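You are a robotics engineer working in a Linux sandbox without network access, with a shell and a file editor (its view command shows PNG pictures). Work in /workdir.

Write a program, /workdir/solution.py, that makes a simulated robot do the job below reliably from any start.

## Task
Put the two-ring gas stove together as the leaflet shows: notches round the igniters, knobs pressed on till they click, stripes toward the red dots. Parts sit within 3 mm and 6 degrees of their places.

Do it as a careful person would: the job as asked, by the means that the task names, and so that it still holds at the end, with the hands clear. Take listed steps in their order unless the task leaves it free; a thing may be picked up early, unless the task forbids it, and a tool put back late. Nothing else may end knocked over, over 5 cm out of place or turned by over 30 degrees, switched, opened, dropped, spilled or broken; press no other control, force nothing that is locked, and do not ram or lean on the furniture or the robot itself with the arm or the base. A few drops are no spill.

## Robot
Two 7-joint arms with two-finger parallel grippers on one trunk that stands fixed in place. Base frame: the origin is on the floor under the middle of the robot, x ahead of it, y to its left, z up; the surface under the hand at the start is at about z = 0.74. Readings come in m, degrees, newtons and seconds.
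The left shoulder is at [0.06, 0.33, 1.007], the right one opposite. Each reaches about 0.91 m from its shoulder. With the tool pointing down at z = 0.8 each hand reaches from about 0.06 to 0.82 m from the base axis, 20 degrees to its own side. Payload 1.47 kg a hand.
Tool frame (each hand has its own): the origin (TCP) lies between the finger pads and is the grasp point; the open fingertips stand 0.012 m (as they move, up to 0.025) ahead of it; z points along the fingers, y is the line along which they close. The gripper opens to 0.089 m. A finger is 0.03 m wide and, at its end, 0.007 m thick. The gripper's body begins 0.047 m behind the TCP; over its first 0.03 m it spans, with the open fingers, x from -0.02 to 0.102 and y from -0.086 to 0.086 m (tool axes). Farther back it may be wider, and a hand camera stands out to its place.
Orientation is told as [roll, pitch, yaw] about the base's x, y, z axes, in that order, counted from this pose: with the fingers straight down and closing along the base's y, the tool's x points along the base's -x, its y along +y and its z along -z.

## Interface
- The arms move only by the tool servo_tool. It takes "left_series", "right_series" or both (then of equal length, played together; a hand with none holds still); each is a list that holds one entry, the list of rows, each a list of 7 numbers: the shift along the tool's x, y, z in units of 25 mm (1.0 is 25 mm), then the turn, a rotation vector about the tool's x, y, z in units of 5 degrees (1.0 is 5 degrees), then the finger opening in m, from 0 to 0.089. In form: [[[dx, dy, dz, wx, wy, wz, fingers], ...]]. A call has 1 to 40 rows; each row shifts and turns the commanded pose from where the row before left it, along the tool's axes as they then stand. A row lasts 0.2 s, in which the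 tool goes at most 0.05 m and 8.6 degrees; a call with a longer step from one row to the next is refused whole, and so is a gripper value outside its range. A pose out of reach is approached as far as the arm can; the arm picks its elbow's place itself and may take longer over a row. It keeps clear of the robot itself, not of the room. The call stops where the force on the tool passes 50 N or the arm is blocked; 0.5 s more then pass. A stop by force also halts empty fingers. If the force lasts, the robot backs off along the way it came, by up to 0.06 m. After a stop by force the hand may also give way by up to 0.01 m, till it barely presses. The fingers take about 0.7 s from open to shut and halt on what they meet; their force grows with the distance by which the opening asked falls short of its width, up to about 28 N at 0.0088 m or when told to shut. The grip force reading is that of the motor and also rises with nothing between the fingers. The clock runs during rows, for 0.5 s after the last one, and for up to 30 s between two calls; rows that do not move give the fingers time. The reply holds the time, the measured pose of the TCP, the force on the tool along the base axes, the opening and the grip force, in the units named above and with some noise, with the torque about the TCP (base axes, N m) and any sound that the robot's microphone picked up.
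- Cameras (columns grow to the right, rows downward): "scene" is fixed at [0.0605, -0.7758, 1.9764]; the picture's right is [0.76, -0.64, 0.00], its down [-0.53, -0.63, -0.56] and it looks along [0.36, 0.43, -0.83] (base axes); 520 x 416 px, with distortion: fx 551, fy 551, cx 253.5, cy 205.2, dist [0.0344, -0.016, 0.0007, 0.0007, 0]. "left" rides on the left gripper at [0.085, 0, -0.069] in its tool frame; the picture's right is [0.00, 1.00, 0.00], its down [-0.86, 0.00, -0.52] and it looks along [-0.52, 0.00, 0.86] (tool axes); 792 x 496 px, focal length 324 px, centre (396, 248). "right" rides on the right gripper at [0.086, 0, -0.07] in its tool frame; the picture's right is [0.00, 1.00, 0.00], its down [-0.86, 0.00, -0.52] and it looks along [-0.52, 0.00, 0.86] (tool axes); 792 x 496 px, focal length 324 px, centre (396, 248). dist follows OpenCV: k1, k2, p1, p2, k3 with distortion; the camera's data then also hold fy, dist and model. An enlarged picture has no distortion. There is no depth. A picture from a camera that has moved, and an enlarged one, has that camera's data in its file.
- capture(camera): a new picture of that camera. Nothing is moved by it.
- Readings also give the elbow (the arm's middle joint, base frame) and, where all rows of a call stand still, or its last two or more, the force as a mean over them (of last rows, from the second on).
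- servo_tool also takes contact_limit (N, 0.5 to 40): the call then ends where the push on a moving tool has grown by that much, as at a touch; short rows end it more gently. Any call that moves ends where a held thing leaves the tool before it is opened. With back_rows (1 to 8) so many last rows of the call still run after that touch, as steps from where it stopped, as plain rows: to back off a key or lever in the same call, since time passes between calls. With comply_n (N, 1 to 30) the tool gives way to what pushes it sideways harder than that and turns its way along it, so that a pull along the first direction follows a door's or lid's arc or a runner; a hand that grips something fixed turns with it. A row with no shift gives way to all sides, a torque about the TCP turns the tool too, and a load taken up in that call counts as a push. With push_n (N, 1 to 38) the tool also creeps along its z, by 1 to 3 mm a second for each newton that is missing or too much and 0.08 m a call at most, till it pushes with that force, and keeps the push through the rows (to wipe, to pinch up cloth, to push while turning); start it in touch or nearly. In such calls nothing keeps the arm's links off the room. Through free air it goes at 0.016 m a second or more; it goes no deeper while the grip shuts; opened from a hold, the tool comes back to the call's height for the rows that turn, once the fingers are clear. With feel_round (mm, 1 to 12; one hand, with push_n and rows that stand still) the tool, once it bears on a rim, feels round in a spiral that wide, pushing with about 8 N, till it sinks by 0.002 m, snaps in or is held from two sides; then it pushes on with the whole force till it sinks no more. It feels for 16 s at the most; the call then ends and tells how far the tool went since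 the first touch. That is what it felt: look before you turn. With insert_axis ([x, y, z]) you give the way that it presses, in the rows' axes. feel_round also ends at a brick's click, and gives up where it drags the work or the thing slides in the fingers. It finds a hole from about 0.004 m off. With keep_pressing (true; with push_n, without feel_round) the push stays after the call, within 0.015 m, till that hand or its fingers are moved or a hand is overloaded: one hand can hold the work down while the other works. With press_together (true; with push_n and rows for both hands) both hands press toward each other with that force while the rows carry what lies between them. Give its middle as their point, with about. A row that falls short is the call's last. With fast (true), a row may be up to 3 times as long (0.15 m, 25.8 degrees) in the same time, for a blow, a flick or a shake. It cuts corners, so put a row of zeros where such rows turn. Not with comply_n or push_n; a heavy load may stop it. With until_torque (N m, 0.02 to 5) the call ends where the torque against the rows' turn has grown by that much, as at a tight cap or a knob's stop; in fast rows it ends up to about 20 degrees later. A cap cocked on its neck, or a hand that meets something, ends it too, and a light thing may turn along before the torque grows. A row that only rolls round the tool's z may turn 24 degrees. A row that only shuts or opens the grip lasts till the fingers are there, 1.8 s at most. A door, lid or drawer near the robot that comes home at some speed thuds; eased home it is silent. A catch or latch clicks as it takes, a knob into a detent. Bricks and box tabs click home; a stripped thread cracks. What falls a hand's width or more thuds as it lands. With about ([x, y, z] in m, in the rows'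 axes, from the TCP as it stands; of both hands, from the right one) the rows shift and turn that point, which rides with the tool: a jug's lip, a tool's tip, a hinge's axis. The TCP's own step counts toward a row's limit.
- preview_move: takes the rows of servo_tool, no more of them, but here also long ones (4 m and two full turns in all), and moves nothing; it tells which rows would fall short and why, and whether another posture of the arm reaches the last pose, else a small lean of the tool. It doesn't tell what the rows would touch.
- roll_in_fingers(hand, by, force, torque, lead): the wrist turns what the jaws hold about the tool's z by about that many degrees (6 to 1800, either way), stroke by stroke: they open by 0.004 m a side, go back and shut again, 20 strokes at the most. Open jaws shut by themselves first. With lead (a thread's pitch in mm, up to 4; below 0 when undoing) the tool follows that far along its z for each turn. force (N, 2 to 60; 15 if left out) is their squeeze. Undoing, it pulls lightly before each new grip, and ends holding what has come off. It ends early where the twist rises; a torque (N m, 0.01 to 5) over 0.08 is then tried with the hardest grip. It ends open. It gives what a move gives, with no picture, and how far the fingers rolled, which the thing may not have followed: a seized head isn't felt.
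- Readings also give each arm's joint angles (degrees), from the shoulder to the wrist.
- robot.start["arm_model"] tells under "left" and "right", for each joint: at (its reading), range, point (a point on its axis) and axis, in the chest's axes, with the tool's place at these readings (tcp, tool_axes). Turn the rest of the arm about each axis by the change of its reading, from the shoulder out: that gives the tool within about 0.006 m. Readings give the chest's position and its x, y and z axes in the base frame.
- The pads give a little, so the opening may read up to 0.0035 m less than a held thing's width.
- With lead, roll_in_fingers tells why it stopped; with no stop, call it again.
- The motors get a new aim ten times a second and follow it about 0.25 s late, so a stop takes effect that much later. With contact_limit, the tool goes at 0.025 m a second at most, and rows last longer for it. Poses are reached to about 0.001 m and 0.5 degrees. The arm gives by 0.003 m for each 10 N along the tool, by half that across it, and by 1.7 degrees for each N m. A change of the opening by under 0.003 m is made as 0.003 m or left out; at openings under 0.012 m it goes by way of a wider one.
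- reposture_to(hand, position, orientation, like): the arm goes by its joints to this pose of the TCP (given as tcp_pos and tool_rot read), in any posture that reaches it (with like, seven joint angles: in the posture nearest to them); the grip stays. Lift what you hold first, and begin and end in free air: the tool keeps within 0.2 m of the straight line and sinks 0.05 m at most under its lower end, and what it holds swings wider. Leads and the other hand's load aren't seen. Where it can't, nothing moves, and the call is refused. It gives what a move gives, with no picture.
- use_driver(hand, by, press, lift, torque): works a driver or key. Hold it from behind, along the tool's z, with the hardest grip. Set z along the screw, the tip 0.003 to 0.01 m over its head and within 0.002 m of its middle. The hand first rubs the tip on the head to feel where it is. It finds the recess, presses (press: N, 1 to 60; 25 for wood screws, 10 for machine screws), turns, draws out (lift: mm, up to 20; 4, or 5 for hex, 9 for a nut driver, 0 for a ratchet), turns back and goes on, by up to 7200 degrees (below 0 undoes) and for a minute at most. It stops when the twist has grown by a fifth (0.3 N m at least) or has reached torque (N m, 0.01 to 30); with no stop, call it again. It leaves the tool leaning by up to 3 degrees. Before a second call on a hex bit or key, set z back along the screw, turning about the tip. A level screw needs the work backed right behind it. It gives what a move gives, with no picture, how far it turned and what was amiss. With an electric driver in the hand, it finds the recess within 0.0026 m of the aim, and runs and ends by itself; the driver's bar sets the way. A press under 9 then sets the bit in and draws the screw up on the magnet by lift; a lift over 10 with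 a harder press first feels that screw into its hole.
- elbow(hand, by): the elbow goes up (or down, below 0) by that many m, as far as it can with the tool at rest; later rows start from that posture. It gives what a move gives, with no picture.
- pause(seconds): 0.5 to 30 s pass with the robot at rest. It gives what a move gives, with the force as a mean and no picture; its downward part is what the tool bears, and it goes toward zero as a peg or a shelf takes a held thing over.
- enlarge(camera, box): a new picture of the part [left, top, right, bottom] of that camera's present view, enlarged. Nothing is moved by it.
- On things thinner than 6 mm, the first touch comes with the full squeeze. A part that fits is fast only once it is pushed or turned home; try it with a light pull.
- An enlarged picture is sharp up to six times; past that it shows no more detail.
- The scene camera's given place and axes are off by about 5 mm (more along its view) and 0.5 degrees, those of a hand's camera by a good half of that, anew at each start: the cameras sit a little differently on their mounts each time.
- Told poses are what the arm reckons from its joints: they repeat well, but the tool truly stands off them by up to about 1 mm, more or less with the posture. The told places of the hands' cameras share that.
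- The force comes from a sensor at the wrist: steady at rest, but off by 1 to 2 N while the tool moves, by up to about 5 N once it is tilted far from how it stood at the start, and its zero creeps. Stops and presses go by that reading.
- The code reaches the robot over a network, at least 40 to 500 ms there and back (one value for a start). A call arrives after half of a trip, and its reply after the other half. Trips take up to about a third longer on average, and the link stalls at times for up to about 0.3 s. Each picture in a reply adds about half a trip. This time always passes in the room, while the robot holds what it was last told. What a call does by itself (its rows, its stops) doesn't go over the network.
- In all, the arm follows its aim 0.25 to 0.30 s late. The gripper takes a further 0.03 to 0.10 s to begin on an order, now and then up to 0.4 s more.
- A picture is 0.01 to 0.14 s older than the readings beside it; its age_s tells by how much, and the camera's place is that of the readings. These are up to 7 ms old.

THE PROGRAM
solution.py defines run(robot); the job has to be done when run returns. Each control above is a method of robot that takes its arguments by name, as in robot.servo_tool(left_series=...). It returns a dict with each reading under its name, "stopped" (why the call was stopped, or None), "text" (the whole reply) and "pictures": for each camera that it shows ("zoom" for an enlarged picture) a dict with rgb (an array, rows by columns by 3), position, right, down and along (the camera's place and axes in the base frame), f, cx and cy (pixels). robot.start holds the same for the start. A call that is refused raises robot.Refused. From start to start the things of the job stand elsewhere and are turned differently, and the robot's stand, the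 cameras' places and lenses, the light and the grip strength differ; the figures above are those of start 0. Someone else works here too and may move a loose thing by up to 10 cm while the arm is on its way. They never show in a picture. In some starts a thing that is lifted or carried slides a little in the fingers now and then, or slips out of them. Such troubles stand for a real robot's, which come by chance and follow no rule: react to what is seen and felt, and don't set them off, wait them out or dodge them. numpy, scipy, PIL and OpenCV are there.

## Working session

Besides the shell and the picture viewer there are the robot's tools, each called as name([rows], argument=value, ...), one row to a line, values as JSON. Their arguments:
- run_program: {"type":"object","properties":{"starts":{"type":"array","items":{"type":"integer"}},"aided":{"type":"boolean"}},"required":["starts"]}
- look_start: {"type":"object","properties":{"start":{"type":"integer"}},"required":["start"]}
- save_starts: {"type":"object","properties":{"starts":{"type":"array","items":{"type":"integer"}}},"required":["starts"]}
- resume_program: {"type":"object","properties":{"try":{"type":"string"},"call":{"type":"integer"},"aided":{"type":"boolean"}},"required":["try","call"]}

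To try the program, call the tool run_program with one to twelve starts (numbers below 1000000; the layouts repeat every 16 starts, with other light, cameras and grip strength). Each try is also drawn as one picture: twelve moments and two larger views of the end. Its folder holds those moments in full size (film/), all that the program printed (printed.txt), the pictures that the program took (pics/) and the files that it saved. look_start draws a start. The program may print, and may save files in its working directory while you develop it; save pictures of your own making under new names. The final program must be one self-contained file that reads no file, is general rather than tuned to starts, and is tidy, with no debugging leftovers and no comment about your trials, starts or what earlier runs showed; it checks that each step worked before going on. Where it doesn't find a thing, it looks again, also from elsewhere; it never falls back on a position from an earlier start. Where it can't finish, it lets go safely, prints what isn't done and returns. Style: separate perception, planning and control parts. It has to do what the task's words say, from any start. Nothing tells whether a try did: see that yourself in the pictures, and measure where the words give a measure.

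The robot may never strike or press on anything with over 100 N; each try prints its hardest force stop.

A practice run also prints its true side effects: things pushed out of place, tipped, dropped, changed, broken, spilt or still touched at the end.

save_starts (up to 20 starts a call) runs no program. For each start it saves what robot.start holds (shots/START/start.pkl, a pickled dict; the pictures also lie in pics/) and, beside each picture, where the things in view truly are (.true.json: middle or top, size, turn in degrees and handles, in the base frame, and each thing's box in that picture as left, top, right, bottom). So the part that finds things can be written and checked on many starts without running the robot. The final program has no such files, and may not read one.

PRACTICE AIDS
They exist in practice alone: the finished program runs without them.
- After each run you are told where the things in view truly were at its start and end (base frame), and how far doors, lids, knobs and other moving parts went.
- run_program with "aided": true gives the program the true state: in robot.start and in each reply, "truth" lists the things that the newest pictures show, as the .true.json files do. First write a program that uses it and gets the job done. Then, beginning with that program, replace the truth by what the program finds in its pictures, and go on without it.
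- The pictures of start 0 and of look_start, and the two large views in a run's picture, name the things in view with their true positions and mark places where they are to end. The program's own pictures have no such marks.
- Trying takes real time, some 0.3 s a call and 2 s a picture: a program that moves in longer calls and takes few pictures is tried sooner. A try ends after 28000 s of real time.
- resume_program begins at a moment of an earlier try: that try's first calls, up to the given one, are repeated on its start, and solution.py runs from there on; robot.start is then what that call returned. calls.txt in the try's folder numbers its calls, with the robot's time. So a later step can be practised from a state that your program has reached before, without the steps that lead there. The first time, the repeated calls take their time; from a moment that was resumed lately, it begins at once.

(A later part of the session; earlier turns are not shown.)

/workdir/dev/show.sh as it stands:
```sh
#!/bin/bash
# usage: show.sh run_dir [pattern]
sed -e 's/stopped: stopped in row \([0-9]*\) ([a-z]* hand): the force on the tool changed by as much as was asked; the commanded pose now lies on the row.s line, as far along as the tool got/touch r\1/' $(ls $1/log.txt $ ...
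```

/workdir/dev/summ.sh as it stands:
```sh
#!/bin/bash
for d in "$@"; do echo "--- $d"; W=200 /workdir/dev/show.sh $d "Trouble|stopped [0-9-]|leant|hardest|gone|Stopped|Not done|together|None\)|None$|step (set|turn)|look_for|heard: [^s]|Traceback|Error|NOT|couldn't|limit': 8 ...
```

run_program(starts=[88,89,90,91,92,93,94,95,96,97,98,99])

```text
start 88: the program ran to its end; ended at 811 s after 474 calls; force stops 0; side effects: none; picture: runs/037_start88/film.png
truly, at the start (base frame, m): two-ring gas stove middle [0.668, 0.1, 0.778], turned -91.0 degrees; drip dish middle [0.557, 0.58, 0.753], turned -33.0 degrees; large burner head middle [0.605, 0.427, 0.757], turned 120.0 degrees; large flame ring middle [0.707, 0.402, 0.754], turned -76.0 degrees; large burner lid middle [0.781, 0.357, 0.753], turned -90.0 degrees; round pan support middle [0.824, 0.535, 0.769], turned 156.0 degrees; drip dish middle [0.573, -0.345, 0.755], turned -144.0 degrees; small burner head middle [0.632, -0.158, 0.757], turned -56.0 degrees; small flame ring middle [0.707, -0.212, 0.754], turned 82.0 degrees; small burner lid middle [0.555, -0.173, 0.753], turned 135.0 degrees; round pan support middle [0.823, -0.217, 0.772], turned 16.0 degrees; stove knob middle [0.512, 0.39, 0.762], turned -88.0 degrees; stove knob middle [0.487, -0.188, 0.758], turned -98.0 degrees; grey drying board middle [0.665, -0.236, 0.744], turned -91.0 degrees; grey drying board middle [0.657, 0.436, 0.744], turned -90.0 degrees
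truly, at the end (base frame, m): two-ring gas stove middle [0.668, 0.1, 0.778], turned -91.0 degrees; drip dish middle [0.688, 0.192, 0.802], turned -80.0 degrees; large burner head middle [0.688, 0.193, 0.808], turned -91.0 degrees; large burner lid middle [0.689, 0.192, 0.823], turned -136.0 degrees; round pan support middle [0.688, 0.192, 0.819], turned 89.0 degrees; drip dish middle [0.685, 0.007, 0.802], turned -146.0 degrees; small burner head middle [0.685, 0.006, 0.808], turned -90.0 degrees; small burner lid middle [0.686, 0.007, 0.823], turned 105.0 degrees; round pan support middle [0.685, 0.007, 0.819], turned 89.0 degrees; stove knob middle [0.566, 0.195, 0.812], turned -91.0 degrees; stove knob middle [0.563, 0.009, 0.812], turned -91.0 degrees
[ 810.5] The stove is together.

start 89: the program ran to its end; ended at 608 s after 400 calls; force stops 0; side effects: none; picture: runs/037_start89/film.png
truly, at the start (base frame, m): two-ring gas stove middle [0.527, 0.0, 0.778], turned -90.0 degrees; drip dish middle [0.394, 0.487, 0.754], turned 165.0 degrees; large burner head middle [0.476, 0.271, 0.757], turned -126.0 degrees; large flame ring middle [0.558, 0.27, 0.754], turned -91.0 degrees; large burner lid middle [0.339, 0.165, 0.744], turned -15.0 degrees; round pan support middle [0.625, 0.452, 0.771], turned 93.0 degrees; drip dish middle [0.406, -0.429, 0.755], turned 139.0 degrees; small burner head middle [0.46, -0.263, 0.757], turned -59.0 degrees; small flame ring middle [0.548, -0.245, 0.754], turned 102.0 degrees; small burner lid middle [0.315, -0.174, 0.744], turned 157.0 degrees; round pan support middle [0.664, -0.407, 0.771], turned 177.0 degrees; stove knob middle [0.346, 0.008, 0.753], turned 90.0 degrees; stove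 knob middle [0.339, -0.285, 0.762], turned 85.0 degrees; grey drying board middle [0.49, -0.343, 0.744], turned -94.0 degrees; grey drying board middle [0.512, 0.349, 0.744], turned -91.0 degrees; stove leaflet middle [0.794, -0.04, 0.873], turned -90.0 degrees
truly, at the end (base frame, m): two-ring gas stove middle [0.527, 0.0, 0.778], turned -90.0 degrees; drip dish middle [0.545, 0.092, 0.802], turned 122.0 degrees; large burner head middle [0.546, 0.093, 0.808], turned -90.0 degrees; large flame ring middle [0.546, 0.093, 0.817], turned -105.0 degrees; large burner lid middle [0.547, 0.093, 0.823], turned 0.0 degrees; round pan support middle [0.545, 0.092, 0.819], turned 0.0 degrees; drip dish middle [0.545, -0.093, 0.802], turned 168.0 degrees; small burner head middle [0.545, -0.092, 0.808], turned -90.0 degrees; small burner lid middle [0.546, -0.092, 0.823], turned -127.0 degrees; round pan support middle [0.546, -0.092, 0.819], turned 180.0 degrees; stove knob middle [0.423, 0.093, 0.812], turned -90.0 degrees; stove knob middle [0.423, -0.093, 0.812], turned -90.0 degrees; grey drying board middle [0.489, -0.343, 0.744], turned -94.0 degrees; grey drying board middle [0.512, 0.349, 0.744], turned -91.0 degrees
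[ 607.9] The stove is together.

start 90: the program ran to its end; ended at 671 s after 421 calls; force stops 0; side effects: none; picture: runs/037_start90/film.png
truly, at the start (base frame, m): two-ring gas stove middle [0.526, 0.05, 0.778], turned -90.0 degrees; drip dish middle [0.372, 0.474, 0.755], turned -178.0 degrees; large burner head middle [0.471, 0.307, 0.757], turned -125.0 degrees; large flame ring middle [0.557, 0.32, 0.754], turned 13.0 degrees; large burner lid middle [0.707, 0.434, 0.744], turned 74.0 degrees; round pan support middle [0.568, 0.526, 0.77], turned -29.0 degrees; drip dish middle [0.443, -0.386, 0.755], turned -80.0 degrees; small burner head middle [0.492, -0.219, 0.757], turned -55.0 degrees; small flame ring middle [0.566, -0.255, 0.754], turned -104.0 degrees; small burner lid middle [0.652, -0.219, 0.753], turned -90.0 degrees; round pan support middle [0.622, -0.386, 0.772], turned 12.0 degrees; stove knob middle [0.337, 0.089, 0.753], turned 138.0 degrees; stove knob middle [0.393, -0.261, 0.762], turned -90.0 degrees; grey drying board middle [0.527, -0.297, 0.744], turned -90.0 degrees; grey drying board middle [0.506, 0.385, 0.744], turned -90.0 degrees; stove leaflet middle [0.842, 0.092, 0.873], turned -81.0 degrees
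truly, at the end (base frame, m): two-ring gas stove middle [0.526, 0.05, 0.778], turned -90.0 degrees; drip dish middle [0.545, 0.143, 0.802], turned 138.0 degrees; large burner head middle [0.546, 0.143, 0.808], turned -91.0 degrees; large burner lid middle [0.547, 0.143, 0.823], turned 75.0 degrees; round pan support middle [0.544, 0.143, 0.819], turned 180.0 degrees; drip dish middle [0.545, -0.043, 0.802], turned -36.0 degrees; small burner head middle [0.546, -0.043, 0.808], turned -90.0 degrees; small burner lid middle [0.547, -0.042, 0.823], turned -105.0 degrees; round pan support middle [0.546, -0.042, 0.819], turned 90.0 degrees; stove knob middle [0.423, 0.143, 0.812], turned -90.0 degrees; stove knob middle [0.423, -0.043, 0.812], turned -90.0 degrees; grey drying board middle [0.506, 0.385, 0.744], turned -90.0 degrees; grey drying board middle [0.527, -0.297, 0.744], turned -90.0 degrees
[ 670.6] The stove is together.

start 91: the program ran to its end; ended at 631 s after 393 calls; force stops 0; side effects: none; picture: runs/037_start91/film.png
truly, at the start (base frame, m): two-ring gas stove middle [0.577, -0.05, 0.778], turned -90.0 degrees; drip dish middle [0.439, 0.377, 0.755], turned -1.0 degrees; large burner head middle [0.511, 0.218, 0.757], turned 68.0 degrees; large flame ring middle [0.603, 0.207, 0.754], turned -90.0 degrees; large burner lid middle [0.681, 0.207, 0.753], turned -90.0 degrees; round pan support middle [0.683, 0.351, 0.772], turned -157.0 degrees; drip dish middle [0.472, -0.535, 0.752], turned -174.0 degrees; small burner head middle [0.521, -0.307, 0.757], turned -55.0 degrees; small flame ring middle [0.603, -0.307, 0.754], turned -90.0 degrees; small burner lid middle [0.705, -0.314, 0.753], turned 86.0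 degrees; round pan support middle [0.66, -0.484, 0.772], turned -56.0 degrees; stove knob middle [0.392, -0.068, 0.753], turned 145.0 degrees; stove knob middle [0.415, -0.396, 0.762], turned -113.0 degrees; grey drying board middle [0.556, 0.285, 0.744], turned -90.0 degrees; grey drying board middle [0.556, -0.385, 0.744], turned -90.0 degrees; stove leaflet middle [0.894, -0.107, 0.873], turned -91.0 degrees
truly, at the end (base frame, m): two-ring gas stove middle [0.577, -0.05, 0.778], turned -90.0 degrees; drip dish middle [0.595, 0.043, 0.802], turned -31.0 degrees; large burner head middle [0.596, 0.043, 0.808], turned -90.0 degrees; large burner lid middle [0.597, 0.043, 0.823], turned -60.0 degrees; round pan support middle [0.596, 0.043, 0.819], turned -180.0 degrees; drip dish middle [0.596, -0.143, 0.802], turned -127.0 degrees; small burner head middle [0.596, -0.143, 0.808], turned -90.0 degrees; small burner lid middle [0.597, -0.142, 0.823], turned 146.0 degrees; round pan support middle [0.597, -0.143, 0.819], turned 0.0 degrees; stove knob middle [0.473, 0.043, 0.812], turned -90.0 degrees; stove knob middle [0.473, -0.143, 0.812], turned -90.0 degrees; grey drying board middle [0.556, -0.385, 0.744], turned -90.0 degrees; grey drying board middle [0.556, 0.285, 0.744], turned -90.0 degrees
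[ 630.6] The stove is together.

start 92: the program ran to its end; ended at 833 s after 428 calls; force stops 0; side effects: none; picture: runs/037_start92/film.png
truly, at the start (base frame, m): two-ring gas stove middle [0.626, 0.05, 0.778], turned -90.0 degrees; drip dish middle [0.481, 0.49, 0.755], turned 11.0 degrees; large burner head middle [0.555, 0.316, 0.757], turned -125.0 degrees; large flame ring middle [0.637, 0.316, 0.754], turned -90.0 degrees; large burner lid middle [0.725, 0.317, 0.753], turned -156.0 degrees; round pan support middle [0.672, 0.517, 0.772], turned 64.0 degrees; drip dish middle [0.484, -0.397, 0.755], turned 76.0 degrees; small burner head middle [0.559, -0.225, 0.757], turned -18.0 degrees; small flame ring middle [0.648, -0.189, 0.754], turned -34.0 degrees; small burner lid middle [0.836, -0.301, 0.744], turned -50.0 degrees; round pan support middle [0.664, -0.368, 0.772], turned -77.0 degrees; stove knob middle [0.416, 0.309, 0.759], turned 126.0 degrees; stove knob middle [0.449, -0.219, 0.762], turned -24.0 degrees; grey drying board middle [0.614, -0.286, 0.744], turned -89.0 degrees
truly, at the end (base frame, m): two-ring gas stove middle [0.626, 0.05, 0.778], turned -90.0 degrees; drip dish middle [0.646, 0.143, 0.802], turned -35.0 degrees; large burner head middle [0.646, 0.143, 0.808], turned -90.0 degrees; large flame ring middle [0.646, 0.143, 0.817], turned 165.0 degrees; large burner lid middle [0.647, 0.143, 0.823], turned 173.0 degrees; round pan support middle [0.646, 0.143, 0.819], turned 0.0 degrees; drip dish middle [0.645, -0.043, 0.802], turned 106.0 degrees; small burner head middle [0.646, -0.043, 0.808], turned -90.0 degrees; small burner lid middle [0.646, -0.043, 0.823], turned -35.0 degrees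; round pan support middle [0.645, -0.043, 0.819], turned 0.0 degrees; stove knob middle [0.523, 0.143, 0.812], turned -90.0 degrees; stove knob middle [0.523, -0.043, 0.812], turned -90.0 degrees; grey drying board middle [0.59, 0.394, 0.744], turned -90.0 degrees; grey drying board middle [0.614, -0.286, 0.744], turned -89.0 degrees
[ 832.9] The stove is together.

start 93: the program ran to its end; ended at 860 s after 456 calls; force stops 0; side effects: none; picture: runs/037_start93/film.png
truly, at the start (base frame, m): two-ring gas stove middle [0.627, 0.0, 0.778], turned -90.0 degrees; drip dish middle [0.513, 0.448, 0.755], turned 20.0 degrees; large burner head middle [0.553, 0.275, 0.757], turned -127.0 degrees; large flame ring middle [0.632, 0.301, 0.754], turned 96.0 degrees; large burner lid middle [0.853, 0.364, 0.744], turned 109.0 degrees; round pan support middle [0.713, 0.485, 0.769], turned 158.0 degrees; drip dish middle [0.516, -0.457, 0.755], turned 32.0 degrees; small burner head middle [0.599, -0.27, 0.757], turned 106.0 degrees; small flame ring middle [0.664, -0.274, 0.754], turned -92.0 degrees; small burner lid middle [0.741, -0.277, 0.753], turned -92.0 degrees; round pan support middle [0.78, -0.445, 0.769], turned -74.0 degrees; stove knob middle [0.444, 0.147, 0.753], turned -159.0 degrees; stove knob middle [0.638, -0.426, 0.762], turned -71.0 degrees; grey drying board middle [0.613, -0.35, 0.744], turned -92.0 degrees
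truly, at the end (base frame, m): two-ring gas stove middle [0.627, 0.0, 0.778], turned -90.0 degrees; drip dish middle [0.645, 0.093, 0.802], turned -26.0 degrees; large burner head middle [0.646, 0.093, 0.808], turned -90.0 degrees; large flame ring middle [0.646, 0.093, 0.817], turned 80.0 degrees; large burner lid middle [0.93, 0.338, 0.744], turned 104.0 degrees; round pan support middle [0.713, 0.485, 0.769], turned 158.0 degrees; drip dish middle [0.646, -0.092, 0.802], turned 76.0 degrees; small burner head middle [0.646, -0.093, 0.808], turned -91.0 degrees; small flame ring middle [0.646, -0.092, 0.817], turned -76.0 degrees; small burner lid middle [0.741, -0.277, 0.753], turned -92.0 degrees; round pan support middle [0.78, -0.445, 0.769], turned -74.0 degrees; stove knob middle [0.444, 0.147, 0.753], turned -159.0 degrees; stove knob middle [0.638, -0.426, 0.762], turned -71.0 degrees; grey drying board middle [0.59, 0.352, 0.744], turned -92.0 degrees; grey drying board middle [0.613, -0.35, 0.744], turned -92.0 degrees
[ 855.1] Stopped: the large burner lid couldn't be put in place.
[ 859.5] Not done: large burner lid, small burner lid, pan support of the large burner, pan support of the small burner, knob of the large burner, knob of the small burner.

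start 94: the program ran to its end; ended at 676 s after 397 calls; force stops 0; side effects: none; picture: runs/037_start94/film.png
truly, at the start (base frame, m): two-ring gas stove middle [0.577, 0.05, 0.778], turned -90.0 degrees; drip dish middle [0.488, 0.48, 0.755], turned 9.0 degrees; large burner head middle [0.529, 0.313, 0.757], turned -124.0 degrees; large flame ring middle [0.611, 0.314, 0.754], turned -89.0 degrees; large burner lid middle [0.689, 0.316, 0.753], turned -89.0 degrees; round pan support middle [0.672, 0.507, 0.771], turned -66.0 degrees; drip dish middle [0.42, -0.413, 0.754], turned -90.0 degrees; small burner head middle [0.521, -0.207, 0.757], turned -55.0 degrees; small flame ring middle [0.6, -0.179, 0.754], turned 66.0 degrees; small burner lid middle [0.681, -0.207, 0.753], turned -90.0 degrees; round pan support middle [0.7, -0.361, 0.771], turned 136.0 degrees; stove knob middle [0.401, 0.365, 0.762], turned 174.0 degrees; stove knob middle [0.55, -0.465, 0.753], turned 48.0 degrees; grey drying board middle [0.556, -0.285, 0.744], turned -90.0 degrees
truly, at the end (base frame, m): two-ring gas stove middle [0.577, 0.05, 0.778], turned -90.0 degrees; drip dish middle [0.595, 0.144, 0.802], turned -36.0 degrees; large burner head middle [0.596, 0.143, 0.808], turned -90.0 degrees; round pan support middle [0.596, 0.145, 0.819], turned -180.0 degrees; drip dish middle [0.596, -0.044, 0.802], turned -43.0 degrees; small burner head middle [0.595, -0.043, 0.808], turned -90.0 degrees; small burner lid middle [0.596, -0.042, 0.823], turned -31.0 degrees; round pan support middle [0.596, -0.043, 0.819], turned -180.0 degrees; stove knob middle [0.473, 0.143, 0.812], turned -90.0 degrees; stove knob middle [0.473, -0.043, 0.812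], turned -90.0 degrees; grey drying board middle [0.563, 0.392, 0.744], turned -89.0 degrees; grey drying board middle [0.556, -0.285, 0.744], turned -90.0 degrees
[ 676.1] The stove is together.

start 95: the program ran to its end; ended at 658 s after 429 calls; force stops 0; side effects: none; picture: runs/037_start95/film.png
truly, at the start (base frame, m): two-ring gas stove middle [0.676, 0.1, 0.778], turned -90.0 degrees; drip dish middle [0.557, 0.493, 0.755], turned -93.0 degrees; large burner head middle [0.61, 0.36, 0.757], turned -128.0 degrees; large flame ring middle [0.692, 0.356, 0.754], turned -93.0 degrees; large burner lid middle [0.686, 0.575, 0.75], turned 61.0 degrees; round pan support middle [0.821, 0.499, 0.77], turned -161.0 degrees; drip dish middle [0.501, -0.332, 0.755], turned 43.0 degrees; small burner head middle [0.619, -0.169, 0.757], turned -56.0 degrees; small flame ring middle [0.708, -0.194, 0.754], turned 48.0 degrees; small burner lid middle [0.801, -0.185, 0.753], turned 173.0 degrees; round pan support middle [0.753, -0.386, 0.77], turned 5.0 degrees; stove knob middle [0.468, 0.476, 0.753], turned -66.0 degrees; stove knob middle [0.495, -0.152, 0.762], turned -111.0 degrees; grey drying board middle [0.653, -0.248, 0.744], turned -91.0 degrees
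truly, at the end (base frame, m): two-ring gas stove middle [0.676, 0.1, 0.778], turned -90.0 degrees; drip dish middle [0.695, 0.194, 0.802], turned -124.0 degrees; large burner head middle [0.696, 0.193, 0.808], turned -91.0 degrees; large burner lid middle [0.696, 0.193, 0.823], turned 17.0 degrees; round pan support middle [0.696, 0.194, 0.819], turned 90.0 degrees; drip dish middle [0.696, 0.007, 0.802], turned 43.0 degrees; small burner head middle [0.695, 0.008, 0.808], turned -90.0 degrees; small burner lid middle [0.696, 0.008, 0.823], turned -172.0 degrees; round pan support middle [0.696, 0.007, 0.819], turned 90.0 degrees; stove knob middle [0.573, 0.193, 0.812], turned -90.0 degrees; stove knob middle [0.573, 0.007, 0.812], turned -90.0 degrees
[ 657.8] The stove is together.

start 96: the program ran to its end; ended at 769 s after 430 calls; force stops 0; side effects: none; picture: runs/037_start96/film.png
truly, at the start (base frame, m): two-ring gas stove middle [0.627, -0.05, 0.778], turned -90.0 degrees; drip dish middle [0.503, 0.383, 0.755], turned -101.0 degrees; large burner head middle [0.574, 0.222, 0.757], turned -126.0 degrees; large flame ring middle [0.656, 0.22, 0.754], turned -91.0 degrees; large burner lid middle [0.734, 0.219, 0.753], turned -91.0 degrees; round pan support middle [0.749, 0.355, 0.772], turned -36.0 degrees; drip dish middle [0.511, -0.437, 0.755], turned -90.0 degrees; small burner head middle [0.586, -0.29, 0.757], turned -64.0 degrees; small flame ring middle [0.653, -0.307, 0.754], turned -90.0 degrees; small burner lid middle [0.501, -0.552, 0.744], turned 20.0 degrees; round pan support middle [0.721, -0.435, 0.772], turned 146.0 degrees; stove knob middle [0.446, 0.131, 0.753], turned -57.0 degrees; stove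 knob middle [0.439, -0.086, 0.753], turned 93.0 degrees; grey drying board middle [0.606, -0.385, 0.744], turned -90.0 degrees
truly, at the end (base frame, m): two-ring gas stove middle [0.627, -0.05, 0.778], turned -90.0 degrees; drip dish middle [0.646, 0.043, 0.802], turned -131.0 degrees; large burner head middle [0.646, 0.043, 0.808], turned -90.0 degrees; large burner lid middle [0.646, 0.043, 0.823], turned -106.0 degrees; round pan support middle [0.647, 0.044, 0.819], turned -90.0 degrees; drip dish middle [0.645, -0.143, 0.802], turned -58.0 degrees; small burner head middle [0.646, -0.143, 0.808], turned -90.0 degrees; small burner lid middle [0.646, -0.142, 0.823], turned 49.0 degrees; round pan support middle [0.644, -0.143, 0.819], turned -180.0 degrees; stove knob middle [0.523, 0.043, 0.812], turned -90.0 degrees; stove knob middle [0.523, -0.143, 0.812], turned -90.0 degrees; grey drying board middle [0.606, -0.385, 0.744], turned -90.0 degrees; grey drying board middle [0.611, 0.299, 0.744], turned -91.0 degrees
[ 768.5] The stove is together.

start 97: the program ran to its end; ended at 1091 s after 529 calls; force stops 0; side effects: none; picture: runs/037_start97/film.png
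truly, at the start (base frame, m): two-ring gas stove middle [0.626, 0.0, 0.778], turned -90.0 degrees; drip dish middle [0.517, 0.425, 0.755], turned -107.0 degrees; large burner head middle [0.556, 0.299, 0.757], turned -96.0 degrees; large flame ring middle [0.636, 0.237, 0.754], turned 76.0 degrees; large burner lid middle [0.88, 0.314, 0.744], turned -42.0 degrees; round pan support middle [0.709, 0.457, 0.772], turned -24.0 degrees; drip dish middle [0.504, -0.474, 0.755], turned 90.0 degrees; small burner head middle [0.567, -0.258, 0.757], turned 109.0 degrees; small flame ring middle [0.663, -0.273, 0.754], turned -92.0 degrees; small burner lid middle [0.741, -0.276, 0.753], turned -92.0 degrees; round pan support middle [0.697, -0.437, 0.772], turned 12.0 degrees; stove knob middle [0.418, 0.315, 0.753], turned 148.0 degrees; stove knob middle [0.453, -0.298, 0.762], turned -54.0 degrees; grey drying board middle [0.613, -0.35, 0.744], turned -92.0 degrees
truly, at the end (base frame, m): two-ring gas stove middle [0.627, 0.0, 0.778], turned -90.0 degrees; drip dish middle [0.645, 0.093, 0.802], turned -138.0 degrees; large burner head middle [0.646, 0.093, 0.808], turned -91.0 degrees; large burner lid middle [0.647, 0.093, 0.823], turned -26.0 degrees; round pan support middle [0.645, 0.093, 0.819], turned -90.0 degrees; drip dish middle [0.646, -0.092, 0.802], turned 134.0 degrees; small burner head middle [0.645, -0.093, 0.808], turned -89.0 degrees; small burner lid middle [0.645, -0.092, 0.823], turned 169.0 degrees; round pan support middle [0.646, -0.093, 0.819], turned 90.0 degrees; stove knob middle [0.523, 0.093, 0.812], turned -90.0 degrees; stove knob middle [0.523, -0.093, 0.812], turned -90.0 degrees; grey drying board middle [0.606, 0.335,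 0.744], turned -90.0 degrees; grey drying board middle [0.613, -0.35, 0.744], turned -92.0 degrees
[1091.1] The stove is together.

start 98: the program ran to its end; ended at 635 s after 402 calls; force stops 0; side effects: none; picture: runs/037_start98/film.png
truly, at the start (base frame, m): two-ring gas stove middle [0.677, 0.0, 0.778], turned -90.0 degrees; drip dish middle [0.512, 0.412, 0.755], turned -33.0 degrees; large burner head middle [0.63, 0.268, 0.757], turned -125.0 degrees; large flame ring middle [0.712, 0.269, 0.754], turned -90.0 degrees; large burner lid middle [0.79, 0.269, 0.753], turned -90.0 degrees; round pan support middle [0.802, 0.448, 0.77], turned -127.0 degrees; drip dish middle [0.564, -0.459, 0.755], turned 66.0 degrees; small burner head middle [0.612, -0.272, 0.757], turned -52.0 degrees; small flame ring middle [0.694, -0.268, 0.754], turned -87.0 degrees; small burner lid middle [0.772, -0.264, 0.753], turned -87.0 degrees; round pan support middle [0.768, -0.371, 0.772], turned -2.0 degrees; stove knob middle [0.493, 0.076, 0.753], turned 4.0 degrees; stove knob middle [0.501, -0.116, 0.753], turned 11.0 degrees; grey drying board middle [0.665, 0.346, 0.744], turned -90.0 degrees
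truly, at the end (base frame, m): two-ring gas stove middle [0.677, 0.0, 0.778], turned -90.0 degrees; drip dish middle [0.696, 0.093, 0.802], turned -63.0 degrees; large burner head middle [0.696, 0.093, 0.808], turned -89.0 degrees; large burner lid middle [0.697, 0.093, 0.823], turned -45.0 degrees; round pan support middle [0.697, 0.092, 0.819], turned -180.0 degrees; drip dish middle [0.696, -0.094, 0.802], turned 112.0 degrees; small burner head middle [0.696, -0.093, 0.808], turned -90.0 degrees; small burner lid middle [0.697, -0.093, 0.823], turned -87.0 degrees; round pan support middle [0.696, -0.094, 0.819], turned 90.0 degrees; stove knob middle [0.573, 0.093, 0.812], turned -90.0 degrees; stove knob middle [0.573, -0.093, 0.812], turned -89.0 degrees
[ 635.0] The stove is together.

start 99: the program ran to its end; ended at 658 s after 435 calls; force stops 0; side effects: none; picture: runs/037_start99/film.png
truly, at the start (base frame, m): two-ring gas stove middle [0.627, -0.05, 0.778], turned -90.0 degrees; drip dish middle [0.519, 0.37, 0.755], turned -175.0 degrees; large burner head middle [0.58, 0.22, 0.757], turned 63.0 degrees; large flame ring middle [0.663, 0.211, 0.754], turned -87.0 degrees; large burner lid middle [0.741, 0.215, 0.753], turned -87.0 degrees; round pan support middle [0.664, 0.361, 0.772], turned 176.0 degrees; drip dish middle [0.535, -0.525, 0.755], turned -97.0 degrees; small burner head middle [0.55, -0.325, 0.757], turned -115.0 degrees; small flame ring middle [0.655, -0.395, 0.754], turned 25.0 degrees; small burner lid middle [0.671, -0.32, 0.753], turned -165.0 degrees; round pan support middle [0.735, -0.512, 0.769], turned -104.0 degrees; stove knob middle [0.443, 0.113, 0.753], turned -33.0 degrees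; stove knob middle [0.441, -0.21, 0.753], turned 115.0 degrees; grey drying board middle [0.597, -0.399, 0.744], turned -91.0 degrees; grey drying board middle [0.613, 0.286, 0.744], turned -87.0 degrees
truly, at the end (base frame, m): two-ring gas stove middle [0.627, -0.05, 0.778], turned -90.0 degrees; drip dish middle [0.646, 0.044, 0.802], turned 153.0 degrees; large burner head middle [0.645, 0.044, 0.808], turned -90.0 degrees; large burner lid middle [0.646, 0.043, 0.823], turned -72.0 degrees; round pan support middle [0.645, 0.044, 0.819], turned 90.0 degrees; drip dish middle [0.645, -0.143, 0.802], turned -51.0 degrees; small burner head middle [0.646, -0.142, 0.808], turned -90.0 degrees; small burner lid middle [0.647, -0.141, 0.823], turned -135.0 degrees; round pan support middle [0.646, -0.142, 0.819], turned 0.0 degrees; stove knob middle [0.523, 0.043, 0.812], turned -90.0 degrees; stove knob middle [0.523, -0.143, 0.812], turned -89.0 degrees; grey drying board middle [0.597, -0.399, 0.744], turned -91.0 degrees; grey drying board middle [0.613, 0.286, 0.744], turned -87.0 degrees
[ 658.4] The stove is together.
```

```bash
cd /workdir; W=230 dev/show.sh runs/037_start93 | sed -n '/== large burner lid (try 1)/,$p' | head -70; dev/summ.sh runs/037_start88 runs/037_start92 runs/037_start94 runs/037_start96 runs/037_start97
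```

```text
[ 344.7 #218] == large burner lid (try 1)
[ 351.9 #223]      remeasure: q 1.18 (0.8526 0.3635 0.7403 yaw -0.0 tilt 0.8) moved [-0.75 -0.19 -0.05] [ 0.93 -0.77 -0.  ] 
[ 351.9 #223]      remeasure: q 1.18 (0.8526 0.3635 0.7403 yaw -0.0 tilt 0.8) moved [-0.02 -0.01 -0.04] [ 0.06  0.02 -0.  ] 
[ 351.9 #223]    grip: left step install cost 3.3 tilt 32 spin 177 open 0.069
[ 362.1 #227]      remeasure: q 1.12 (0.8522 0.3636 0.7407 yaw -0.0 tilt 4.6) moved [-0.41  0.16  0.43] [3.13 3.44 0.  ] 
[ 362.1 #227]      remeasure: q 1.18 (0.8520 0.3636 0.7404 yaw -0.0 tilt 4.4) moved [-0.17 -0.05 -0.36] [-0.06 -0.22 -0.  ] 
[ 369.4 #230] Trouble with the large burner lid: the fingers closed to 0.0 mm instead of 55.4.
[ 369.4 #230] == large burner lid (try 2)
[ 384.5 #242]    look_for 3 views (0.18,) ['w0.55 q0.97 (0.9291 0.3380 0.7409 yaw 0.0 tilt 0.9) ']
[ 427.3 #268] stove (0.5481 0.0001 0.7968 yaw 0.0 tilt 0.0) table front 0.397 [-0.57  0.63] walls [np.float64(0.627)]
[ 427.3 #268] furnishings ['(0.6130 -0.3510 0.7403 yaw -2.5 tilt 0.0)', '(0.5920 0.3540 0.7403 yaw -2.0 tilt 0.0)', '(0.8770 -0.0720 0.7403 yaw 12.0 tilt 0.0)']
[ 427.3 #268]     large burner lid (0.9301 0.3384 0.7400 yaw 0.0 tilt 0.5)
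[ 427.3 #268]     small burner lid (0.7417 -0.2775 0.7487 yaw 0.0 tilt 0.6)
[ 427.3 #268]     pan support of the large burner (0.7110 0.4822 0.7480 yaw 23.2 tilt 5.3)
[ 427.3 #268]     pan support of the small burner (0.7781 -0.4443 0.7469 yaw 61.2 tilt 5.0)
[ 427.3 #268]     knob of the large burner (0.4440 0.1477 0.7399 yaw -70.2 tilt 0.9)
[ 427.3 #268]     knob of the small burner (0.6378 -0.4265 0.7501 yaw 19.7 tilt 0.9)
[ 427.3 #268]    look_for 8 views () ['w0.54 q0.95 (0.9301 0.3384 0.7400 yaw 0.0 tilt 0.5) ', 'w0.02 q0.56 (0.7288 0.4395 0.7638 yaw 110.9 tilt 41.6) ']
[ 473.4 #278]    look_for 3 views (0.09,) []
[ 473.4 #278] Trouble with the large burner lid: it isn't to be seen.
[ 473.4 #278] == large burner lid (try 3)
[ 506.7 #303] stove (0.5481 0.0001 0.7968 yaw 0.0 tilt 0.0) table front 0.397 [-0.56  0.63] walls [np.float64(0.627)]
[ 506.7 #303] furnishings ['(0.5920 0.3540 0.7403 yaw -2.0 tilt 0.0)', '(0.6130 -0.3510 0.7403 yaw -2.5 tilt 0.0)', '(0.8770 -0.0720 0.7403 yaw 12.0 tilt 0.0)']
[ 506.7 #303]     large burner lid (0.9300 0.3386 0.7399 yaw 0.0 tilt 0.6)
[ 506.7 #303]     small burner lid (0.7413 -0.2777 0.7486 yaw 0.0 tilt 1.6)
[ 506.7 #303]     pan support of the large burner (0.7114 0.4833 0.7458 yaw 23.2 tilt 5.0)
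[ 506.7 #303]     pan support of the small burner (0.7773 -0.4438 0.7478 yaw 61.3 tilt 5.4)
[ 506.7 #303]     knob of the large burner (0.4444 0.1482 0.7402 yaw -70.1 tilt 4.0)
[ 506.7 #303]     knob of the small burner (0.6373 -0.4267 0.7502 yaw 18.8 tilt 2.0)
[ 506.7 #303]    look_for 8 views () ['w0.49 q0.91 (0.9300 0.3386 0.7399 yaw 0.0 tilt 0.6) ', 'w0.13 q0.57 (0.6446 -0.1215 0.8405 yaw 85.5 tilt 128.9) ']
[ 550.2 #312]    look_for 3 views (0.09,) ['w0.10 q0.77 (0.6378 -0.1095 0.8236 yaw -117.5 tilt 78.1) ']
[ 550.2 #312]    grip: right step turn_over cost 1.7 tilt 2 spin 222 open 0.069
[ 559.7 #316]      remeasure: q 0.37 (0.6367 -0.1123 0.8266 yaw -115.6 tilt 82.5) moved [-2.18  0.28  3.48] [-2.28  4.44 -0.  ] 
[ 559.7 #316]      remeasure: q 0.60 (0.6370 -0.1126 0.8269 yaw -116.2 tilt 82.3) moved [-0.33  0.41  0.27] [ 0.66 -0.18  0.  ] 
[ 559.7 #316] Trouble with the large burner lid: it has been moved.
[ 559.7 #316] == large burner lid (try 4)
[ 577.5 #326]    look_for 3 views (0.18,) ['w0.23 q0.77 (0.6580 -0.0905 0.8292 yaw -163.5 tilt 142.4) ', 'w0.08 q0.59 (0.6332 -0.1166 0.8252 yaw 62.0 tilt 101.1) ']
[ 607.4 #338]    look_for 3 views (0.09,) []
[ 631.1 #350]    look_for 3 views (0.09,) ['w0.10 q0.78 (0.6376 -0.1073 0.8202 yaw -119.3 tilt 78.8) ']
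[ 631.1 #350]    grip: right step turn_over cost 1.6 tilt 5 spin 218 open 0.069
[ 640.0 #354]      remeasure: q 0.42 (0.6372 -0.1083 0.8217 yaw -119.9 tilt 79.6) moved [0.62 0.06 0.91] [0.69 0.75 0.  ] 
[ 640.0 #354]      remeasure: q 0.59 (0.6365 -0.1084 0.8217 yaw -120.0 tilt 78.4) moved [ 0.02 -0.45  0.48] [ 0.15 -1.23  0.  ] 
[ 640.0 #354] Trouble with the large burner lid: it has been moved.
[ 640.0 #354] == large burner lid (try 5)
[ 674.3 #381] stove (0.5481 0.0001 0.7968 yaw 0.0 tilt 0.0) table front 0.397 [-0.57  0.63] walls [np.float64(0.627)]
[ 674.3 #381] furnishings ['(0.6130 -0.3510 0.7403 yaw -2.5 tilt 0.0)', '(0.5920 0.3540 0.7403 yaw -1.5 tilt 0.0)', '(0.8770 -0.0720 0.7403 yaw 12.0 tilt 0.0)']
[ 674.3 #381]     large burner lid (0.9304 0.3384 0.7401 yaw 0.0 tilt 0.6)
[ 674.3 #381]     small burner lid (0.7417 -0.2782 0.7482 yaw -0.0 tilt 0.7)
[ 674.3 #381]     pan support of the large burner (0.7115 0.4829 0.7469 yaw 23.1 tilt 5.3)
[ 674.3 #381]     pan support of the small burner (0.7782 -0.4445 0.7471 yaw 61.2 tilt 5.1)
[ 674.3 #381]     knob of the large burner (0.4434 0.1479 0.7410 yaw -70.0 tilt 1.8)
[ 674.3 #381]     knob of the small burner (0.6379 -0.4263 0.7503 yaw 19.7 tilt 1.0)
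[ 674.3 #381]    look_for 8 views () ['w0.58 q0.98 (0.9304 0.3384 0.7401 yaw 0.0 tilt 0.6) ', 'w0.08 q0.60 (0.7464 0.4630 0.7783 yaw 38.9 tilt 80.9) ']
[ 718.5 #391]    look_for 3 views (0.09,) []
[ 735.2 #400]    look_for 3 views (0.09,) []
[ 735.2 #400] Trouble with the large burner lid: it isn't to be seen.
[ 735.2 #400] == large burner lid (try 6)
[ 767.6 #425] stove (0.5481 0.0001 0.7968 yaw 0.0 tilt 0.0) table front 0.397 [-0.57  0.63] walls [np.float64(0.627)]
[ 767.6 #425] furnishings ['(0.6130 -0.3510 0.7403 yaw -2.5 tilt 0.0)', '(0.5920 0.3540 0.7403 yaw -2.0 tilt 0.0)', '(0.8770 -0.0720 0.7403 yaw 12.0 tilt 0.0)']
[ 767.6 #425]     large burner lid (0.9302 0.3384 0.7401 yaw -0.0 tilt 0.8)
[ 767.6 #425]     small burner lid (0.7418 -0.2781 0.7477 yaw 0.0 tilt 0.2)
[ 767.6 #425]     pan support of the large burner (0.7110 0.4821 0.7484 yaw 23.3 tilt 5.4)
[ 767.6 #425]     pan support of the small burner (0.7779 -0.4448 0.7465 yaw 61.1 tilt 4.9)
[ 767.6 #425]     knob of the large burner (0.4439 0.1482 0.7406 yaw -69.8 tilt 1.7)
[ 767.6 #425]     knob of the small burner (0.6377 -0.4265 0.7500 yaw 19.3 tilt 1.5)
[ 767.6 #425]    look_for 8 views () ['w0.49 q0.91 (0.9303 0.3384 0.7401 yaw 0.0 tilt 0.8) ', 'w0.18 q0.65 (0.6413 0.0920 0.8180 yaw 0.0 tilt 3.3) ']
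[ 814.3 #435]    look_for 3 views (0.09,) ['w0.06 q0.67 (0.6191 0.0815 0.8488 yaw -142.0 tilt 73.9) ', 'w0.06 q0.65 (0.6376 0.1122 0.8451 yaw 108.6 tilt 77.9) ']
[ 836.2 #445]    look_for 3 views (0.09,) ['w0.11 q0.71 (0.6527 -0.0927 0.8219 yaw 0.0 tilt 10.0) ', 'w0.09 q0.79 (0.6528 -0.1242 0.8274 yaw 122.8 tilt 101.5) ']
[ 855.1 #455]    look_for 3 views (0.09,) []
[ 855.1 #455] Trouble with the large burner lid: it isn't to be seen.
--- runs/037_start88
[ 247.2 #150] Trouble with the small burner head: the fingers closed to 0.0 mm instead of 46.8.
[ 268.8 #162]    look_for 3 views (0.18,) ['w1.38 q1.10 (0.7280 -0.1529 0.7499 yaw -154.2 tilt 0.7) ', 'w0.05 q0.66 (0.7649 -0.2063 0.7831 yaw 90.2 tilt 147.3) ']
[ 300.7 #172]    look_for 3 views (0.09,) ['w2.25 q1.43 (0.7278 -0.1528 0.7501 yaw -154.0 tilt 0.7) ']
[ 375.4 #208] Trouble with the large flame ring: it slipped out of the fingers.
[ 392.6 #220]    look_for 3 views (0.18,) ['w1.05 q0.94 (0.7065 0.4022 0.7490 yaw -72.0 tilt 0.3) ']
[ 411.8 #229]    look_for 3 views (0.09,) ['w1.77 q1.24 (0.7062 0.4021 0.7493 yaw -72.0 tilt 0.1) ']
[ 674.3 #403]    ~ left servo_tool {'push_n': 8, 'feel_round': 3, 'insert_axis': [0.015707317311820675, -0.012215493654172573, 0.9998020113490724]} | row 5 (left hand): it sank and bears again, or is 
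[ 706.3 #423]    look_for 3 views (0.18,) ['w0.93 q0.95 (0.4923 -0.1875 0.7464 yaw -8.2 tilt 19.9) ', 'w0.16 q0.82 (0.6427 -0.0070 0.8309 yaw -40.2 tilt 171.6) ']
[ 746.8 #433]    look_for 3 views (0.09,) ['w1.81 q1.36 (0.4924 -0.1875 0.7461 yaw -8.6 tilt 19.8) ']
[ 810.5 #474] The stove is together.
-1.7 -1.2 -0.7 6.3 -0.7 -0.4 0.2 -0.3 -0.4 0.4 10.3 1.3 
--- runs/037_start92
[ 321.0 #166]    ~ right servo_tool {'push_n': 8, 'feel_round': 3, 'insert_axis': [-0.013962180339145275, 0.01221580997098742, 0.9998279009444225]} | row 5 (right hand): it sank and bears again, or is
[ 333.7 #174]    refresh: gone knob of the large burner (0.4202 0.3092 0.7469 yaw -144.3 tilt 24.8) -> (0.4088 0.3088 0.7427 yaw -92.3 tilt 36.3)
[ 638.2 #336]    refresh: gone knob of the large burner (0.4088 0.3088 0.7427 yaw -92.3 tilt 36.3) -> (0.4166 0.3099 0.7464 yaw 52.8 tilt 12.3)
[ 657.3 #347]    refresh: gone knob of the small burner (0.4486 -0.2184 0.7493 yaw 66.4 tilt 1.4) -> (0.4486 -0.2279 0.7475 yaw 67.7 tilt 2.7)
[ 657.3 #347]    look_for 3 views (0.18,) ['w0.71 q0.83 (0.4200 0.3091 0.7471 yaw -141.7 tilt 22.7) ', 'w0.03 q0.56 (0.5980 0.1479 0.8190 yaw 91.8 tilt 87.3) ']
[ 697.9 #356]    look_for 3 views (0.09,) ['w1.66 q1.27 (0.4205 0.3090 0.7475 yaw -141.4 tilt 24.8) ']
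[ 832.9 #428] The stove is together.
-0.7 -0.7 -0.2 7.4 -0.2 -0.0 0.6 -0.3 0.7 0.4 2.1 1.7 
--- runs/037_start94
[ 637.7 #371]    ~ right servo_tool {'push_n': 8, 'feel_round': 3, 'insert_axis': [0.027921638723568884, 0.006978538409572006, 0.9995857552469707]} | row 5 (right hand): it sank and bears again, or is
[ 676.1 #397] The stove is together.
-0.5 -0.9 -0.8 -0.2 -0.4 -0.4 0.8 0.7 0.4 1.5 1.1 9.9 
--- runs/037_start96
[ 594.6 #348]    ~ left servo_tool {'push_n': 8, 'feel_round': 3, 'insert_axis': [0.01745240643728351, 0.0017450625439344948, 0.9998461723016525]} | row 5 (left hand): it sank and bears again, or is h
[ 623.9 #365] Trouble with the knob of the small burner: the fingers closed to 0.0 mm instead of 11.0.
[ 648.6 #377]    look_for 3 views (0.18,) ['w1.32 q1.13 (0.4584 -0.1542 0.7402 yaw -174.7 tilt 0.6) ', 'w0.11 q0.68 (0.4993 0.0326 0.8100 yaw 7.7 tilt 6.9) ']
[ 689.6 #387]    look_for 3 views (0.09,) ['w2.17 q1.54 (0.4581 -0.1543 0.7401 yaw -174.6 tilt 0.4) ']
[ 768.5 #430] The stove is together.
-1.1 -0.8 -0.5 -0.1 -0.6 -0.1 0.5 0.4 0.1 0.6 10.7 1.4 
--- runs/037_start97
[ 291.1 #152] Trouble with the small burner head: it slipped out of the fingers.
[ 313.6 #164]    look_for 3 views (0.18,) ['w1.15 q0.97 (0.5665 -0.2638 0.7484 yaw 17.3 tilt 0.2) ', 'w0.15 q0.91 (0.6058 -0.1080 0.8234 yaw 20.4 tilt 72.7) ']
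[ 349.9 #174]    look_for 3 views (0.09,) ['w2.27 q1.43 (0.5666 -0.2636 0.7487 yaw 17.0 tilt 0.7) ']
[ 377.1 #183] Trouble with the small burner head: it slipped out of the fingers.
[ 399.6 #195]    look_for 3 views (0.18,) ['w1.41 q1.08 (0.5884 -0.2444 0.7485 yaw 43.1 tilt 0.8) ', 'w0.11 q0.88 (0.7184 -0.2652 0.7708 yaw -12.3 tilt 83.7) ']
[ 437.1 #205]    look_for 3 views (0.09,) ['w2.31 q1.44 (0.5886 -0.2444 0.7484 yaw 43.2 tilt 0.6) ']
[ 624.4 #301] Trouble with the large burner lid: it slipped out of the fingers.
[ 647.8 #313]    look_for 3 views (0.18,) ['w0.29 q0.75 (0.5786 0.1053 0.8050 yaw 0.0 tilt 18.2) ']
[ 680.9 #325]    look_for 3 views (0.09,) ['w0.67 q1.07 (0.5785 0.1054 0.8057 yaw -0.0 tilt 18.2) ']
[ 774.9 #362] Trouble with the small burner lid: it slipped out of the fingers.
[ 797.6 #374]    look_for 3 views (0.18,) ['w0.07 q0.59 (0.6347 -0.0627 0.8121 yaw 108.2 tilt 35.9) ', 'w0.05 q0.63 (0.6308 -0.1121 0.8308 yaw -103.7 tilt 73.6) ']
[ 829.7 #386]    look_for 3 views (0.09,) ['w0.60 q1.00 (0.6349 -0.0632 0.8121 yaw 108.2 tilt 37.5) ']
[1091.1 #529] The stove is together.
-0.9 -0.8 -0.7 0.0 -0.2 0.1 0.6 0.0 0.3 1.1 1.6 1.4 
```

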